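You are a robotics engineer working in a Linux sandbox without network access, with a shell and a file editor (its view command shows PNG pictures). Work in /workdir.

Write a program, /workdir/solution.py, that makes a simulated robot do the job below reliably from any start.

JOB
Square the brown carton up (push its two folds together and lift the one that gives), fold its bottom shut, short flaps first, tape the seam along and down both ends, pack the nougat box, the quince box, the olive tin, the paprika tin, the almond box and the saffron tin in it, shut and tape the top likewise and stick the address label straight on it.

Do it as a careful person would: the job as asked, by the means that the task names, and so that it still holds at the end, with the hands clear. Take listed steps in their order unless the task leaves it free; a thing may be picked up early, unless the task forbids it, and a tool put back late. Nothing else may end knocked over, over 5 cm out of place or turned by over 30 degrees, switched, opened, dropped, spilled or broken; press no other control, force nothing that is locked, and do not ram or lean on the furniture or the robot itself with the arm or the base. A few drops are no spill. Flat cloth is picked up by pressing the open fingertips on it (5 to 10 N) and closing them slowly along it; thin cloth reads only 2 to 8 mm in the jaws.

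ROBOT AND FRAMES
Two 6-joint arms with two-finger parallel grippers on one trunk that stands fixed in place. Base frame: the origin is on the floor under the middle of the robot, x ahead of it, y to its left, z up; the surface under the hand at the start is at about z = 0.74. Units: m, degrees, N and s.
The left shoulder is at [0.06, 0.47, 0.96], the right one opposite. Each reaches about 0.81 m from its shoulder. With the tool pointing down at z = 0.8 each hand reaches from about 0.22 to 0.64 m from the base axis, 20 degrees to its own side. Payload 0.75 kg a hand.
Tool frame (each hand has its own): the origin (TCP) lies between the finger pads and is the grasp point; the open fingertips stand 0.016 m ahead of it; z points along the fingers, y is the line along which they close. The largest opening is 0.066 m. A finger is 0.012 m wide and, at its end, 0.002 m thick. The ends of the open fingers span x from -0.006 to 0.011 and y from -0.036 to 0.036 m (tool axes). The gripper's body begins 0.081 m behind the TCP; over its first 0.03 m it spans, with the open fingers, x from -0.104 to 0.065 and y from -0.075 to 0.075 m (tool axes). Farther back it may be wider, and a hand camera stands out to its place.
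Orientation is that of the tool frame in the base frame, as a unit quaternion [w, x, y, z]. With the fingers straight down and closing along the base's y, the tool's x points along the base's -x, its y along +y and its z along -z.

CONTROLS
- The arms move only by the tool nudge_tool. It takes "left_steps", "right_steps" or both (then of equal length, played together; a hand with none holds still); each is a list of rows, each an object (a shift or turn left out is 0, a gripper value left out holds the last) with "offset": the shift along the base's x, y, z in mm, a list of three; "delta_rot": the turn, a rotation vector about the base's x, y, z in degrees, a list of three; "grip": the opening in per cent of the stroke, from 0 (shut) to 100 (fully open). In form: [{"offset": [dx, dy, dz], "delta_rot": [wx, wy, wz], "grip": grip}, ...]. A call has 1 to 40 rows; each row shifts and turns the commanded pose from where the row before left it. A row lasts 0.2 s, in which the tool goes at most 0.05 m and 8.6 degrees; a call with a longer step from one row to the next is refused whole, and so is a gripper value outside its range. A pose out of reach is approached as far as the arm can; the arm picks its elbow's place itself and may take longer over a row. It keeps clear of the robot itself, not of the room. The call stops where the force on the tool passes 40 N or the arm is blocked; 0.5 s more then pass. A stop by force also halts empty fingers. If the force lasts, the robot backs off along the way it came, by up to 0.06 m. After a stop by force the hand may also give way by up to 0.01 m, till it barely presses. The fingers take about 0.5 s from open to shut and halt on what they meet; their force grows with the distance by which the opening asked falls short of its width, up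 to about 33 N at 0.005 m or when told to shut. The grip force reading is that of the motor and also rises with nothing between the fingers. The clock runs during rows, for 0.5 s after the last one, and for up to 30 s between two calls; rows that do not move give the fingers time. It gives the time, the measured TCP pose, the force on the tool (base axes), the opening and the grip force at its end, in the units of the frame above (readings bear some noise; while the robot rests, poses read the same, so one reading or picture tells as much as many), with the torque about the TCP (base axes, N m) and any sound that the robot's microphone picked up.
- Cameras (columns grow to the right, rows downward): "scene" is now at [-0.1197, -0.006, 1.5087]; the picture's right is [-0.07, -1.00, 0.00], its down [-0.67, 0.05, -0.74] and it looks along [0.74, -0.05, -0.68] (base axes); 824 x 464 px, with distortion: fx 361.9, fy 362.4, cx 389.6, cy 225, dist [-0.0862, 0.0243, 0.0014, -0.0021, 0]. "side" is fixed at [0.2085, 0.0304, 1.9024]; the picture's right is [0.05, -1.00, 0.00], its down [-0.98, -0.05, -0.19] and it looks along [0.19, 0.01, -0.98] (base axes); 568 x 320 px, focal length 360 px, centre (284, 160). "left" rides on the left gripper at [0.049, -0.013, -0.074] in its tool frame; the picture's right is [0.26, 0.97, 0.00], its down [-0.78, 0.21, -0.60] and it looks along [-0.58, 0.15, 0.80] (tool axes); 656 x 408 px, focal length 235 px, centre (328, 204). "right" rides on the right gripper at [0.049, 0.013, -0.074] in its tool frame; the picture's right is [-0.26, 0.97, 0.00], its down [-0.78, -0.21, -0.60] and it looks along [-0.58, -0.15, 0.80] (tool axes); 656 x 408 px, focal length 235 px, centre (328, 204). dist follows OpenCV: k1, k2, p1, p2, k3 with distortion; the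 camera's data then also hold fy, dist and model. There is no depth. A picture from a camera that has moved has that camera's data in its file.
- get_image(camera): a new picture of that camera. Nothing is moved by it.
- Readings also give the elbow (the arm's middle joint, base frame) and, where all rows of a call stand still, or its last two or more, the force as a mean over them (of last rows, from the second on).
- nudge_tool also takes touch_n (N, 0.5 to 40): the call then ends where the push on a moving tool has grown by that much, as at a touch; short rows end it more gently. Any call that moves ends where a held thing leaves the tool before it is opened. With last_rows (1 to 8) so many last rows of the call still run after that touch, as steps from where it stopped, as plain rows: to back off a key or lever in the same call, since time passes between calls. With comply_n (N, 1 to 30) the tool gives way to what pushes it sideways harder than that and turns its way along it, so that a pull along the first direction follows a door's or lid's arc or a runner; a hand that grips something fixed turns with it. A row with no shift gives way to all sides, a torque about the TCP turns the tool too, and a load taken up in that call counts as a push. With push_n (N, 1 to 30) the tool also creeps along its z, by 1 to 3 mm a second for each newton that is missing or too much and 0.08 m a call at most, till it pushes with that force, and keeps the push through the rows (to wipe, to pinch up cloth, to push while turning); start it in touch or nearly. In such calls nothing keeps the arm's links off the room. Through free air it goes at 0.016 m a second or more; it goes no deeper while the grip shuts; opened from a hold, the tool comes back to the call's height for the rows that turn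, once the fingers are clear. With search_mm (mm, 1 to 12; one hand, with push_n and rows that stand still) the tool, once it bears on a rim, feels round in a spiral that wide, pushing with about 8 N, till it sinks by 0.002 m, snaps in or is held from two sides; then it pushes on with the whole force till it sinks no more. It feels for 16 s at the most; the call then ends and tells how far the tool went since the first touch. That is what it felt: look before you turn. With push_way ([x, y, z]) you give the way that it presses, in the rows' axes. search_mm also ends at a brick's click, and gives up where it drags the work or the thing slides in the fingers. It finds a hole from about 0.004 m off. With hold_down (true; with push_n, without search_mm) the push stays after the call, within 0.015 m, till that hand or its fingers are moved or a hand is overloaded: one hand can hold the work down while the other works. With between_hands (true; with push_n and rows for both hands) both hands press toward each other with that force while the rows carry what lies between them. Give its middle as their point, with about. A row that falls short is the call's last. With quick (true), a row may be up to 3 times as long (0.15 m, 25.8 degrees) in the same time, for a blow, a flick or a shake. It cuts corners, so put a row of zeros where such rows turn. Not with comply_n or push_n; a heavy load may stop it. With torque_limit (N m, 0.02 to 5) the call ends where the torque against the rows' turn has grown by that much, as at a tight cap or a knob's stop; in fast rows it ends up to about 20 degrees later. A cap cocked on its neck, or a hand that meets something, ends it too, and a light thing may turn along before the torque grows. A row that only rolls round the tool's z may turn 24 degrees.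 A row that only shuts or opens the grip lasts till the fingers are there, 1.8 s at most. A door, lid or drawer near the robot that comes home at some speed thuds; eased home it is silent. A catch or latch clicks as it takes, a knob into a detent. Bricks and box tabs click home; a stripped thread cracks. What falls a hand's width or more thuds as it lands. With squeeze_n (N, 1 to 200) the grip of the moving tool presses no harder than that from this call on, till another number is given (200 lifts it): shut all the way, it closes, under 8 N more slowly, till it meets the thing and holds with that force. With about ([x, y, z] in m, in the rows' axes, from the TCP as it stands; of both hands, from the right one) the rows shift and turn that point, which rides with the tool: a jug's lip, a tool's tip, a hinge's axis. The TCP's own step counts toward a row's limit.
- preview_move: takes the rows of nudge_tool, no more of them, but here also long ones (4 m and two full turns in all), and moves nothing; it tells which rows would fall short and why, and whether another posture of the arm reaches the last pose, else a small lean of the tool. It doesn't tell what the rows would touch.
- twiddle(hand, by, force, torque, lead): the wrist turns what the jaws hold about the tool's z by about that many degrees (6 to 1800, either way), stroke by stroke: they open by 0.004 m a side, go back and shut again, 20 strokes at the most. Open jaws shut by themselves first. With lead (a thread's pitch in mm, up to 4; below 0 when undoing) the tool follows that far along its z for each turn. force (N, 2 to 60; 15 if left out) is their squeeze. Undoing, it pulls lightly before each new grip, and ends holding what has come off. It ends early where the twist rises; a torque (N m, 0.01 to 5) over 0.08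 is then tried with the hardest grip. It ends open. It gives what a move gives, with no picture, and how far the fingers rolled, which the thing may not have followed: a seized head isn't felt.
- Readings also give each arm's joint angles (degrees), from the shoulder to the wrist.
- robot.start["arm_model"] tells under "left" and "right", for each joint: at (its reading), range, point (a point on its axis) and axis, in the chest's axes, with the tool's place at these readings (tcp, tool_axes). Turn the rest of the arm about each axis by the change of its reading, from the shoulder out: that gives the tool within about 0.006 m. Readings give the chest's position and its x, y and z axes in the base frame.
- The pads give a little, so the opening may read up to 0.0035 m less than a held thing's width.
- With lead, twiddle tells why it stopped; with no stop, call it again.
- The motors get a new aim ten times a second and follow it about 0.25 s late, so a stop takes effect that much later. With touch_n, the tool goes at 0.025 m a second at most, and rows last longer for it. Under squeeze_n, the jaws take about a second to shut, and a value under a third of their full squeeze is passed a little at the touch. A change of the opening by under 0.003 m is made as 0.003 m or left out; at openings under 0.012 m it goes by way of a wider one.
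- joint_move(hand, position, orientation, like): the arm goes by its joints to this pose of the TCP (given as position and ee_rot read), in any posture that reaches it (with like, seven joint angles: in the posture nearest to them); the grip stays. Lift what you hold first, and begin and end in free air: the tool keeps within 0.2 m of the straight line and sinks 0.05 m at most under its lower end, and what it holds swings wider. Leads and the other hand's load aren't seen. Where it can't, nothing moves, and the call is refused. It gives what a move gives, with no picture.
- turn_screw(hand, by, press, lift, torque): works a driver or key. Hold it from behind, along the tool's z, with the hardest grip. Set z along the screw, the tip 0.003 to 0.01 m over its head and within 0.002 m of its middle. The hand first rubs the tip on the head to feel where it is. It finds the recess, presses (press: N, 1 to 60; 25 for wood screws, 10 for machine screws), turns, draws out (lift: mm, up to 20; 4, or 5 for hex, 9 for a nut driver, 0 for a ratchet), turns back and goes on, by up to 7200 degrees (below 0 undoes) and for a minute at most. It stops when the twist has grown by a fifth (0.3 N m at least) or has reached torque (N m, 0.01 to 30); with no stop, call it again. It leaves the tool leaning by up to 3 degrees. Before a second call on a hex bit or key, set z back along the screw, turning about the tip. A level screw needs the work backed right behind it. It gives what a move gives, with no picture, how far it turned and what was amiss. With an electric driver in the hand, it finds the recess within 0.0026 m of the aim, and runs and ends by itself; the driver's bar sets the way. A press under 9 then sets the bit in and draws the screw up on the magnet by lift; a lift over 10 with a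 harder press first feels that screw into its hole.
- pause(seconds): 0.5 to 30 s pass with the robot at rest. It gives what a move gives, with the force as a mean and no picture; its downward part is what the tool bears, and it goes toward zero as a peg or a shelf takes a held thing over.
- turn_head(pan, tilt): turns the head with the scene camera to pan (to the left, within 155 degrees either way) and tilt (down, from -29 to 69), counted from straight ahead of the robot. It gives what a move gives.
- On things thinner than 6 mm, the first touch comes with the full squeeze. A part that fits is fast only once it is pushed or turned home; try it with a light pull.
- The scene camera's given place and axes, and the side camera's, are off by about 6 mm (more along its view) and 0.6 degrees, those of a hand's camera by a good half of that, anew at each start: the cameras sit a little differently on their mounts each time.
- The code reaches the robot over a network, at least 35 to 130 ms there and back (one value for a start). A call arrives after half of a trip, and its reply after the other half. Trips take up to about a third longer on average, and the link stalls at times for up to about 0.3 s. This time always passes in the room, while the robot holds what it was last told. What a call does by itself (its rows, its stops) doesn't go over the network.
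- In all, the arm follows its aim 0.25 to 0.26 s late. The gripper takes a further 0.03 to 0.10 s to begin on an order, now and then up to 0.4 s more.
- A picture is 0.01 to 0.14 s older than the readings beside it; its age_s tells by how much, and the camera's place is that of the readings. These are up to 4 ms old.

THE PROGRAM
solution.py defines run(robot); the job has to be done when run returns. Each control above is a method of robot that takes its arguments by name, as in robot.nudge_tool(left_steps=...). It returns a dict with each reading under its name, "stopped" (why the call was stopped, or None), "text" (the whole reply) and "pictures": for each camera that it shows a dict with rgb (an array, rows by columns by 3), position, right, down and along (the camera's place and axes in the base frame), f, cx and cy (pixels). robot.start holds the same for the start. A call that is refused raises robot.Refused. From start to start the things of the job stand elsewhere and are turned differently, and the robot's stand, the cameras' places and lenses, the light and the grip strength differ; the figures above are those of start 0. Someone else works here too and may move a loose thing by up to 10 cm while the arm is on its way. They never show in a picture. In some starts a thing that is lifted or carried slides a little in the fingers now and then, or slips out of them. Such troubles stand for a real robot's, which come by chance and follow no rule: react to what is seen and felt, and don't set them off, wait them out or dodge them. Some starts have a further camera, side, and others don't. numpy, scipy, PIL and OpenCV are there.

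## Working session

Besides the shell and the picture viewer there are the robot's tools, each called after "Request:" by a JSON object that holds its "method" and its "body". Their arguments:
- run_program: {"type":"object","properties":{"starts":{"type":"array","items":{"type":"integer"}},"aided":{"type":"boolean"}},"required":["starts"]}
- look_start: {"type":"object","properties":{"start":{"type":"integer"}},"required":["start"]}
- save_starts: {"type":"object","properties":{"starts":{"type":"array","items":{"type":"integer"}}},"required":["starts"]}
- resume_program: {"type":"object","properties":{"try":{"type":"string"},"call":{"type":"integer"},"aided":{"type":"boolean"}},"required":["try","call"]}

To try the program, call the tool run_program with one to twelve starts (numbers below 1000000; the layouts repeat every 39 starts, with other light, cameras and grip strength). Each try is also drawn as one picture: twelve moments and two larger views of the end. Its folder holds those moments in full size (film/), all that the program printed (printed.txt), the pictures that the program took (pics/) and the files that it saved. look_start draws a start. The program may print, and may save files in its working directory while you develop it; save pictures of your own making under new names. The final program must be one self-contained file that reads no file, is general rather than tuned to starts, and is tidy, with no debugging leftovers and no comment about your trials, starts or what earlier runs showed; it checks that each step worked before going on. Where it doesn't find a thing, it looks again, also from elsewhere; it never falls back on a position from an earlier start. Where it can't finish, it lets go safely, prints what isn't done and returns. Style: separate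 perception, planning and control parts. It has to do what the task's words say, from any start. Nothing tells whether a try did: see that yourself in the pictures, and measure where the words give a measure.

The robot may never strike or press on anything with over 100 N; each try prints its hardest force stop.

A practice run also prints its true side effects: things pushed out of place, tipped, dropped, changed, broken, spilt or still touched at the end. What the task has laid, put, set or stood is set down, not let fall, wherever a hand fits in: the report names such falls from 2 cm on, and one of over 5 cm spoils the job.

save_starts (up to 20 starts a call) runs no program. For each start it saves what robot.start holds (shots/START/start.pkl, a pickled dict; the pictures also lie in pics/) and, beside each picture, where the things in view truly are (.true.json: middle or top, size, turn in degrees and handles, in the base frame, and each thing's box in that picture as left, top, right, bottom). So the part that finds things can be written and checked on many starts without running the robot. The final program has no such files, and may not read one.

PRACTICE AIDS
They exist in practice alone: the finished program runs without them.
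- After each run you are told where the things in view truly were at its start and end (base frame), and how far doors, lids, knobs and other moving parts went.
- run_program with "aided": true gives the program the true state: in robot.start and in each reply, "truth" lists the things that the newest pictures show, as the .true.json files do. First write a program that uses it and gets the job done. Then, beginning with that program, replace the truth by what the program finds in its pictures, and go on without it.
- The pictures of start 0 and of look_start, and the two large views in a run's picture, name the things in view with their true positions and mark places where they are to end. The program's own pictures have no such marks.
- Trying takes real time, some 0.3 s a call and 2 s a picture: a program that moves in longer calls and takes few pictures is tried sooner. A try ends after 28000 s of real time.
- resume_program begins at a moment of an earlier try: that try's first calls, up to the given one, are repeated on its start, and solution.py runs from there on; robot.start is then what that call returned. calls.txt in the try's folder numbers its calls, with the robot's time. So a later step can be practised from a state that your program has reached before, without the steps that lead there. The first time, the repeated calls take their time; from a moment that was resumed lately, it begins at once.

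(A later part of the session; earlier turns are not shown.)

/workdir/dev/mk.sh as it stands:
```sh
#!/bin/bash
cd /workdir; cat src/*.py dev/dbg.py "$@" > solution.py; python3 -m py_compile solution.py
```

```bash
cd /workdir && ls && wc -l src/*.py dev/*.py && cat mk.sh && cat src/g_job.py
```

```text
__pycache__
dev
mk.sh
pics
runs
shots
solution.py
src
start0
tmp
   225 src/a_base.py
   344 src/b_vision.py
   323 src/c_things.py
    90 src/d_eyes.py
   572 src/e_plan.py
   243 src/f_ctrl.py
   547 src/g_job.py
    13 dev/ana.py
    59 dev/calfit.py
    27 dev/camfit.py
    12 dev/crop.py
    95 dev/dbg.py
    63 dev/dry.py
     0 dev/dry_extra.py
   126 dev/harness.py
    36 dev/kin.py
    14 dev/lay.py
    35 dev/lib0.py
    85 dev/lib1.py
    43 dev/mock.py
    13 dev/mont.py
     5 dev/st.py
    19 dev/top.py
    36 dev/vis0.py
    51 dev/vz.py
  3076 total
#!/bin/bash
# mk.sh "UNTIL=..;RESUME=('run',call);TRUTH=..;VERBOSE=.."
cd /workdir; (cat src/*.py dev/harness.py; echo "UNTIL=99;RESUME=None;TRUTH=1;VERBOSE=1"; echo "$1") > solution.py; python3 -m pyflakes solution.py 2>/dev/null | grep -v "imported but\|redefinition" ; python3 -c "compile(open('solution.py').read(),'s','exec')"


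# ======================================================================================
# Control: moving about, looking, and keeping track of the things
# ======================================================================================

SURE = 0.45
MOVED = 0.015


class Worker:
    """The robot with its eyes, and what it knows of the room."""

    def __init__(self, robot):
        self.robot, self.body, self.eyes, self.room = robot, Body(robot), Eyes(robot.start), Room()
        self.arms = self.body.arms
        self.loads = dict.fromkeys(HANDS)
        self.carton = self.gun = self.label = None
        self.goods = {}

    def balls(self, hand):
        arm = self.arms[hand]
        return arm_balls(hand, arm.q + arm.zero, arm.opening, self.loads[hand])

    def gap_at(self, hand, but=(), opening=None):
        """A function that tells how much room a list of postures of this arm has."""
        other, opening = self.balls(OTHER[hand]), self.arms[hand].opening if opening is None else opening

        def gap(postures):
            balls = np.concatenate([arm_balls(hand, q, opening, self.loads[hand]) for q in postures])
            return min(self.room.gaps(balls, but).min(), 1 if OTHER[hand] in but else between(balls, other).min())
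        return gap

    def go_to(self, hand, q, opening=None, **options):
        """Takes an arm round everything to this posture."""
        arm = self.arms[hand]
        gap_at = self.gap_at(hand, opening=max(arm.opening, opening or 0))
        for _ in range(3):
            way = route(hand, arm.wanted + arm.zero, q, gap_at)
            if self.body.travel({hand: way}, grip=None if opening is None else {hand: opening}, **options):
                return
        raise Failure(f"the {hand} arm is held up on its way")

    def park(self, *hands):
        for hand in hands:
            self.go_to(hand, PARK[hand])

    def approach(self, hand, strokes, opening=None, flips=(False,), but=()):
        """Takes the hand to the start of the best of these strokes; returns which that is."""
        gap_at = self.gap_at(hand, ("carton", "table", *but), opening)
        margin, index, q = best_stroke(hand, strokes, gap_at, self.arms[hand].q, flips)
        if margin < -25:
            raise Failure(f"the {hand} hand has no room to work")
        self.go_to(hand, q, opening)
        return index

    def line_up(self, plan, see, openings, flips=None, but=()):
        """Takes the hands to where their strokes begin, and looks whether the thing is still in its place.

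        plan() gives the strokes that each hand may choose from; see() tells how far the thing has moved.
        """
        for _ in range(4):
            ways = plan()
            chosen = {h: self.approach(h, strokes, openings[h], (flips or {}).get(h, (False,)), (*ways, *but))
                      for h, strokes in ways.items()}
            if see() < MOVED:
                return {h: strokes[chosen[h]] for h, strokes in plan().items()}
        raise Failure("the thing does not stay in its place")

    def follow(self, strokes, first=0, last=None, **options):
        """Goes through some stops of each hand's stroke; False if the hands were held up."""
        stops = {h: stroke[first:last] for h, stroke in strokes.items()}
        return self.body.move({h: [pose for pose, _ in s] for h, s in stops.items()},
                              {h: [push for _, push in s] for h, s in stops.items()}, **options)

    def work(self, strokes, first=0, last=None, step=0.008, **options):
        """Likewise, in touch with something."""
        return self.follow(strokes, first, last, step=step, free=False, **options)

    def hold(self, seconds):
        self.body.take(self.robot.pause(seconds=seconds))

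    def look(self, name="scene"):
        picture = self.robot.get_image(camera=name)["pictures"][name]
        read = {h: arm.q for h, arm in self.arms.items()}
        return self.eyes.view(name, picture, read, np.concatenate([self.balls(h) for h in HANDS]))

    def look_closely(self, hand, points, height=0.2):
        """A picture of these points by the hand's camera."""
        postures = viewpoints(hand, self.eyes.mounts[hand], np.atleast_2d(points), (height, height + 0.05), (0.05, 0.12), self.gap_at(hand))
        if not postures:
            raise Failure(f"the {hand} camera finds no place to look from")
        self.go_to(hand, min(postures, key=lambda q: norm(q - self.arms[hand].q)), rest=1)
        return self.look(hand)

    def seek(self, name, find, view, hand, middle):
        """What find makes of the view or, if that is not sure, of what the hand sees from above."""
        thing, score = find(view)
        for height in (0.33, 0.24):
            if score < SURE:
                thing, score = max((thing, score), find(self.look_closely(hand, middle, height)), key=lambda item: item[1])
        if score < SURE / 2:
            raise Failure(f"the {name} is not to be seen")
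        return thing

    def note_carton(self, carton):
        self.carton, self.room.things["carton"] = carton, carton.parts()

    def note_gun(self, gun):
        self.gun, self.room.things["gun"] = gun, whole_gun(gun)

    def note_feeder(self, parts):
        self.label, self.room.things["feeder"] = parts[0], parts

    def note_goods(self, name, box):
        self.goods[name], self.room.things[name] = box, [box]

    def see_carton(self, flaps=None, radius=0.02):
        """Looks at the carton; returns how far it is from where it was expected."""
        expected, views = self.carton, [self.look()]
        carton, backing = find_carton(expected, views, radius, flaps)
        if backing < SURE:
            carton, backing = max((carton, backing), find_carton(expected, views, 0.13, flaps), key=lambda item: item[1])
        if backing < SURE / 2:
            raise Failure("the carton is not to be seen")
        self.note_carton(carton)
        return norm(carton.middle - expected.middle) + 0.002 * abs(carton.yaw - expected.yaw)

    def see_lying_carton(self):
        self.note_carton(find_lying_carton(self.carton, [self.look()])[0])

    def see_gun(self):
        expected = self.gun @ GUN_CENTRE
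        gun, score = find_gun(self.look(), expected, 0.13)
        self.look("right")
        if norm(gun @ GUN_CENTRE - expected) < 0.025 or score < SURE:
            return 0
        self.note_gun(gun)
        self.see_gun_closely()
        return norm(gun @ GUN_CENTRE - expected)

    def see_gun_closely(self):
        for _ in range(3):
            middle, view = self.gun @ GUN_CENTRE, self.look_closely("right", self.gun @ GUN_BALLS[:, :3], 0.22)
            gun, backing = gun_close_up(self.gun, view)
            if backing > SURE:
                return self.note_gun(gun)
            self.park("right")
            self.note_gun(self.seek("tape gun", lambda v: find_gun(v, middle, 0.2), self.look(), "right", middle))

    def see_goods(self, name):
        expected = self.goods[name]
        others = [box for other, box in self.goods.items() if other != name]
        box, score = box_close_up(expected, self.look("left"), others)
        if score < SURE:
            box, score = find_goods(name, self.look(), expected.pose.p, 0.15, expected.pose.p[2] - expected.half[2])
        self.note_goods(name, box)
        return norm(box.pose.p - expected.pose.p) + 0.0005 * abs(wrap(yaw_of(box.pose) - yaw_of(expected.pose), 180))

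    def see_feeder(self):
        expected = self.label
        view = self.look_closely("right", expected.pose.p, 0.2)
        self.note_feeder(self.seek("label feeder", lambda v: find_feeder([v], expected.pose.p, 0.13), view, "right", expected.pose.p))
        return norm(self.label.pose.p - expected.pose.p)

    def see_gun_in_hand(self):
        self.look()


# ======================================================================================
# Control: the steps of the job
# ======================================================================================

def one_way(strokes):
    return {hand: [stroke] for hand, stroke in strokes.items()}


def both(opening):
    return dict.fromkeys(HANDS, opening)


class Job(Worker):
    """Each step checks its own result, and raises Failure if it cannot be had."""

    def survey(self):
        """Finds the things, and from the flat carton the errors of cameras and joints."""
        self.room.things["unknown"] = [block((0, -1, 0), (1, 1, 0.82))]
        self.park(*HANDS)
        self.body.take(self.robot.turn_head(pan=0, tilt=52))
        view = self.look()
        for _ in range(3):
            carton, backing = find_flat_carton(view)
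            if backing < SURE / 2:
                raise Failure("the flat carton is not to be seen")
            views = [view] + [v for hand in HANDS for v in self.look_around(hand, carton.middle)] + [self.look()]
            view = views[-1]
            if norm(find_flat_carton(view)[0].middle - carton.middle) < 0.004:
                break
        carton, _ = self.eyes.calibrate(carton, views)
        turned = by_its_creases(carton, views)
        self.note_carton(carton if turned is carton else self.eyes.calibrate(turned, views)[0])
        for hand in HANDS:
            self.arms[hand].zero = self.eyes.zero(hand)
        self.find_the_rest(self.look())
        del self.room.things["unknown"]
        self.see_gun_closely()
        self.gun_home, self.grip = self.gun, GUN_GRIP
        self.park(*HANDS)

    def look_around(self, hand, target):
        postures = viewpoints(hand, self.eyes.mounts[hand], target[None], (0.26, 0.34), (0.08, 0.2), self.gap_at(hand))
        views = []
        for q in shortest_tour(self.arms[hand].q, self.eyes.telling_postures(hand, postures[::len(postures) // 60 or 1], 8)):
            self.go_to(hand, q, rest=1)
            views.append(self.look(hand))
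        self.park(hand)
        return views

    def find_the_rest(self, view):
        leaflet, score = find_leaflet(view)
        if score > 0.6:
            self.room.things["leaflet"] = leaflet
        board = self.room.things["board"] = self.seek("board", find_board, view, "left", vec(0.48, 0.38, TABLE))
        middle = board[0].pose.p
        for name in GOODS:
            self.note_goods(name, self.seek(name, lambda v: find_goods(name, v, middle, 0.17, TABLE + BOARD[2]), view, "left", middle))
        middle = vec(0.43, -0.28, TABLE)
        self.note_gun(self.seek("tape gun", lambda v: find_gun(v, middle, 0.22), view, "right", middle))
        middle = vec(0.48, -0.45, TABLE)
        self.note_feeder(self.seek("label feeder", lambda v: find_feeder([v], middle, 0.18), view, "right", middle))

    def lay_ready(self):
        """Drags the flat carton to where both its folds can be pushed."""
        for _ in range(7):
            self.note_carton(self.carton.moved((*self.carton.numbers[:2], wrap(self.carton.yaw + 90) - 90)))
            goal = squaring_place(self.room, self.carton)
            if goal is self.carton:
                return

            def next_place():
                return part_way(self.carton, goal, 50 / max(abs(goal.yaw - self.carton.yaw), 50))

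            strokes = self.line_up(lambda: one_way(dragging(self.carton, next_place())), self.see_carton, both(0))
            self.follow(strokes, 1, 2)
            self.work(strokes, 2, -2)
            self.follow(strokes, -2)
            self.note_carton(next_place())
            self.see_carton(radius=0.06)

    def square_up(self):
        for _ in range(5):
            if self.carton.corner < 25:
                self.lay_ready()
                self.pop_open()
            else:
                self.take_folds()
            self.overbend(12)
            self.see_lying_carton()
            if self.carton.corner > 85:
                return
        raise Failure("the carton does not stay square")

    def pop_open(self):
        strokes = self.line_up(lambda: one_way(popping(self.carton)), self.see_carton, both(0.066))
        self.follow(strokes, 1, 2)
        self.body.settle(*HANDS)
        self.follow(strokes, 2, 3)
        self.work(strokes, 3, 5, step=0.005)
        span = norm(self.arms["left"].pose.p - self.arms["right"].pose.p)
        for i in range(5, len(strokes["left"])):
            self.work(strokes, i, i + 1, step=0.005)
            if norm(self.arms["left"].pose.p - self.arms["right"].pose.p) < span - 0.008:
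                break
        self.work(squeezing(self.carton, [(35, 0.003, 6), (45, 0.003, 5)]), turn=3)

    def take_folds(self):
        def plan():
            strokes = squeezing(self.carton, [(self.carton.corner, lead, 0) for lead in (-0.025, 0.002)])
            return {hand: [led_in(stroke, Z * 0.05)] for hand, stroke in strokes.items()}

        self.work(self.line_up(plan, self.see_carton, both(0.066)), 1)

    def overbend(self, seconds):
        """Holds the carton well past square, so that it springs back to square."""
        start = max(55, self.carton.corner)
        self.work(squeezing(self.carton, [(a, 0.002, 3) for a in np.linspace(start, 138, 9)]), step=0.012, turn=4)
        self.hold(seconds)
        back = squeezing(self.carton, [(a, 0.003, 0) for a in np.linspace(125, start + 10, 6)] + [(start, 0, 0), (start, -0.02, 0)])
        self.work(back, step=0.012, turn=4)
        self.body.move({hand: self.arms[hand].goal + Z * 0.1 for hand in HANDS})
        self.note_carton(Carton(*(self.carton.middle - self.carton.u * 0.02 * cosd(self.carton.corner))[:2], self.carton.yaw, 90, LYING))
        self.park(*HANDS)

    def stand_up(self):
        """Stands the carton with its bottom up."""
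        goal = standing_place(self.room, self.carton)
        strokes = self.line_up(lambda: {"right": standing_up(self.carton, goal)}, self.see_carton, {"right": 0.04})
        self.follow(strokes, 1, 2, step=0.015)
        self.work(strokes, 2, 3, step=0.005, grip={"right": 0}, rest=2)
        self.work(strokes, 3, -1, step=0.03)
        self.body.grip("right", 0.03)
        self.follow(strokes, -1)
        self.note_carton(goal)
        self.park("right")
        self.see_carton(radius=0.04)

    def fold_short_flaps(self):
        opening = 0.03 if self.carton.stance == ON_FLAPS else 0
        for _ in range(3):
            strokes = self.line_up(lambda: {h: [overfolding(self.carton, h, short_side(self.carton, h))] for h in HANDS},
                                   self.see_carton, both(opening))
            self.follow(strokes, 1, 2)
            self.body.settle(*HANDS)
            self.work(strokes, 2, 9, step=0.006)
            self.body.insist(*HANDS)
            self.hold(15)
            self.work(strokes, 9, -1, step=0.01)
            self.follow(strokes, -1)
            self.note_carton(self.carton.with_flaps({FAR: 80, NEAR: 80}))
            self.park(*HANDS)
            self.see_carton({FAR: (-20, 100), NEAR: (-20, 100)})
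            if min(self.carton.flaps[[FAR, NEAR]]) > 81:
                return
        raise Failure("the short flaps do not stay folded")

    def shift_to(self, goal):
        for _ in range(4):
            self.note_carton(self.carton.facing(goal.yaw))
            if norm(self.carton.middle - goal.middle) < 0.012 and abs(self.carton.yaw - goal.yaw) < 5:
                return
            strokes = self.line_up(lambda: {"left": shifting(self.carton, goal)}, self.see_carton, {"left": 0.03})
            self.follow(strokes, 1, 2)
            self.body.grip("left", 0, squeeze_n=200)
            self.work(strokes, 2, -1, step=0.015)
            self.body.grip("left", 0.03)
            self.follow(strokes, -1)
            self.note_carton(self.carton.moved(goal.numbers[:3]))
            self.park("left")
            self.see_carton(radius=0.04)
        raise Failure("the carton does not come to its place")

    def shut_bottom(self):
        self.fold_short_flaps()
        self.shift_to(bottom_station(self.room))
        self.shut_long_flaps()

    def shut_long_flaps(self):
        """Leaves the left hand holding both down."""
        strokes = self.line_up(lambda: {h: closing(self.carton, h) for h in HANDS}, self.see_carton, both(0))
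        self.follow(strokes, 1, 3)
        self.body.settle(*HANDS)
        self.work(strokes, 3)
        self.note_carton(self.carton.with_flaps(dict.fromkeys(range(4), 90)))
        left = self.arms["left"].goal
        self.follow({"left": [stop(left + flap_arc(self.carton, a) + Z * 0.02 * (a < 30)) for a in (70, 45, 20)]}, step=0.012)
        self.note_carton(self.carton.with_flaps({LEFT: 35}))
        strokes = self.line_up(lambda: {"left": [spanning(self.carton)]}, lambda: self.see_carton({LEFT: (-20, 90)}),
                               {"left": 0.066}, but=("right",))
        self.follow(strokes, 1, 2)
        self.body.settle("left")
        self.work(strokes, 2)
        self.note_carton(self.carton.with_flaps({LEFT: 90}))
        right, out = self.arms["right"].goal, -self.carton.w
        self.follow({"right": [stop(right + Z * up + out * away) for up, away in ((0, 0), (0.05, 0.04), (0.08, 0.1))]}, step=0.015)
        self.see_carton()

    def take_gun(self):
        for _ in range(3):
            strokes = self.line_up(lambda: {"right": [fetching_gun(self.gun, GUN_GRIP)]}, self.see_gun, {"right": 0.036},
                                   {"right": (False, True)}, ("gun",))
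            self.follow(strokes, 1, 2)
            self.body.settle("right")
            self.follow(strokes, 2, 3, step=0.012)
            self.body.settle("right")
            if self.body.grip("right", 0, squeeze_n=200) > 0.012:
                self.work(strokes, 3, step=0.02)
            if self.arms["right"].opening > 0.012:
                self.grip, self.loads["right"] = GUN_GRIP, GUN_LOAD
                del self.room.things["gun"]
                return
            self.body.grip("right", 0.036)
            self.follow(strokes, 0, 1)
            self.see_gun_closely()
        raise Failure("the tape gun does not stay in the hand")

    def put_gun_back(self):
        strokes = {"right": fetching_gun(self.gun_home, self.grip)[::-1]}
        self.approach("right", [strokes["right"]], flips=(False, True))
        self.follow(strokes, 1, 2)
        self.body.settle("right")
        self.work(strokes, 2, 4, step=0.006)
        self.body.grip("right", 0.036)
        self.loads["right"] = None
        self.note_gun(self.gun_home)
        self.follow(strokes, 4)
        self.see_gun_closely()

    def tape(self):
        def leg(*names, lag=0):
            return {"right": taping(self.carton, self.grip, *names, lag=lag)}

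        self.take_gun()
        self.approach("right", [leg(*TAPING)["right"]], but=("left",))
        self.follow(leg("to the far end"), step=0.02)
        self.body.settle("right")
        self.work(leg("up the far end"), 0, 2)
        self.see_gun_in_hand()
        self.work(leg("up the far end"), 2)
        self.pin()
        self.work(leg("along the seam"))
        heights = []
        for lag in np.arange(-0.012, 0.055, 0.006):
            self.work(leg("to the near edge", lag=lag))
            self.see_gun_in_hand()
            heights.append((self.arms["right"].pose @ self.grip.inverse()).p[2])
            if heights[-1] < max(heights) - 0.007:
                break
        self.work(leg("down the near end", lag=lag), 0, 2)
        self.see_gun_in_hand()
        self.work(leg("down the near end", lag=lag), 2)
        self.see_gun_in_hand()
        self.work(leg("off", lag=lag), step=0.015)
        left = self.arms["left"].goal
        self.follow({"left": [stop(left), stop(left + Z * 0.04 + self.carton.w * 0.04)]})
        self.park("left")
        self.put_gun_back()
        self.park("right")
        self.see_carton()

    def pin(self):
        """The left hand makes way for the tape gun."""
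        left = self.arms["left"].goal
        self.follow({"left": [stop(left), stop(left + Z * 0.015 + self.carton.w * 0.03), pinning(self.carton)[0]]})
        self.body.grip("left", 0.012)
        self.see_carton()
        self.work({"left": pinning(self.carton)}, 1)

    def turn_over(self):
        goal = top_station(self.room, self.carton)
        strokes = self.line_up(lambda: one_way(turning_over(self.carton, goal)), self.see_carton,
                               {"left": 0.066, "right": 0}, {"left": (True,)})
        self.follow(strokes, 1, 2)
        self.body.settle(*HANDS)
        self.work(strokes, 2, 4, step=0.004)
        self.work(strokes, 4, -3, step=0.012, turn=5)
        self.follow(strokes, -3)
        self.note_carton(Carton(*goal.numbers[:3], 180 - self.carton.corner, UPRIGHT))
        self.park(*HANDS)
        self.see_carton(dict.fromkeys(range(4), (-24, 24)), 0.04)

    def splay(self):
        strokes = self.line_up(lambda: {h: [splaying(self.carton, h)] for h in HANDS}, self.see_carton, both(0.03))
        self.follow(strokes, 1, 2)
        self.body.settle(*HANDS)
        self.work(strokes, 2, 11)
        self.body.insist(*HANDS)
        self.hold(4)
        self.work(strokes, 11, -1, step=0.012)
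        self.follow(strokes, -1)
        self.note_carton(self.carton.with_flaps({LEFT: -73, RIGHT: -73}))
        self.park(*HANDS)
        self.see_carton({LEFT: (-110, 20), RIGHT: (-110, 20)})

    def pack(self, name):
        width = 2 * self.goods[name].half[1]
        for _ in range(3):
            strokes = self.line_up(lambda: {"left": picking(name, self.goods[name])}, lambda: self.see_goods(name),
                                   {"left": min(width + 0.018, 0.066)}, but=(name,))
            self.follow(strokes, 1, 2)
            self.body.settle("left")
            self.follow(strokes, 2, 3, step=0.012)
            self.body.grip("left", 0, squeeze_n=10)
            self.follow(strokes, 3, step=0.02)
            if abs(self.arms["left"].opening - width) < 0.006:
                break
        else:
            raise Failure(f"the {name} does not stay in the hand")
        half = self.goods.pop(name).half
        del self.room.things[name]
        self.loads["left"] = np.array([[*(goods_grip(name, half).inverse() @ (X * side * (half[0] - half[1]))), norm(half[1:])]
                                       for side in (-1, 1)])
        strokes = self.line_up(lambda: {"left": [stowing(name, half, self.carton)]}, self.see_carton, {"left": None})
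        self.body.settle("left")
        self.follow(strokes, 1, 2, step=0.02)
        self.work(strokes, 2, 4, step=0.01)
        self.body.grip("left", width + 0.008)
        self.loads["left"] = None
        self.follow(strokes, 4, step=0.02)
        self.look("left")

    def pack_all(self):
        self.splay()
        for name in GOODS:
            self.pack(name)
        self.park("left")

    def shut_top(self):
        self.fold_short_flaps()
        self.shut_long_flaps()

    def stick_label(self):
        self.see_feeder()
        strokes = self.line_up(lambda: {"right": peeling(self.label)}, lambda: 0, {"right": 0.03}, {"right": (False, True)}, ("feeder",))
        self.follow(strokes, 1, 2)
        self.body.settle("right")
        self.look("right")
        self.follow(strokes, 2, 3, step=0.01)
        self.body.settle("right")
        self.body.grip("right", 0, squeeze_n=200)
        self.work(strokes, 3, 4, step=0.006)
        self.follow(strokes, 4, step=0.015)
        self.look("right")
        self.look()
        side = np.sign(self.arms["right"].pose.R[2, 1])
        strokes = self.line_up(lambda: {"right": [laying(self.carton, side)]}, self.see_carton, {"right": None}, {"right": (False, True)})
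        self.follow(strokes, 1, 2)
        self.body.settle("right")
        self.work(strokes, 2, 6, step=0.005)
        self.approach("left", [dabbing(self.carton, 0.02)], 0.02, but=("right",))
        self.work({"left": dabbing(self.carton, 0.02)}, 1, 4, step=0.005)
        self.body.grip("right", 0.008)
        self.work(strokes, 6, 7, step=0.005)
        self.follow(strokes, 7)
        self.work({"left": dabbing(self.carton, 0.02)}, 4)
        for along in (-0.03, 0, 0.035):
            self.work({"left": dabbing(self.carton, along)}, 1)
        self.follow({"left": dabbing(self.carton, 0.035)}, 0, 1)
        self.park(*HANDS)
        self.look()

    def steps(self):
        return [("finding the things", self.survey), ("squaring the carton up", self.square_up),
                ("standing it bottom up", self.stand_up), ("folding the bottom shut", self.shut_bottom),
                ("taping the bottom", self.tape), ("turning the carton over", self.turn_over),
                ("packing the goods", self.pack_all), ("folding the top shut", self.shut_top),
                ("taping the top", self.tape), ("sticking the label on", self.stick_label)]


def run(robot):
    job = Job(robot)
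    steps = job.steps()
    try:
        while steps:
            steps[0][1]()
            del steps[0]
    except Failure as failure:
        print(f"Stopped because {failure}. Not done: {', '.join(name for name, _ in steps)}.")
```

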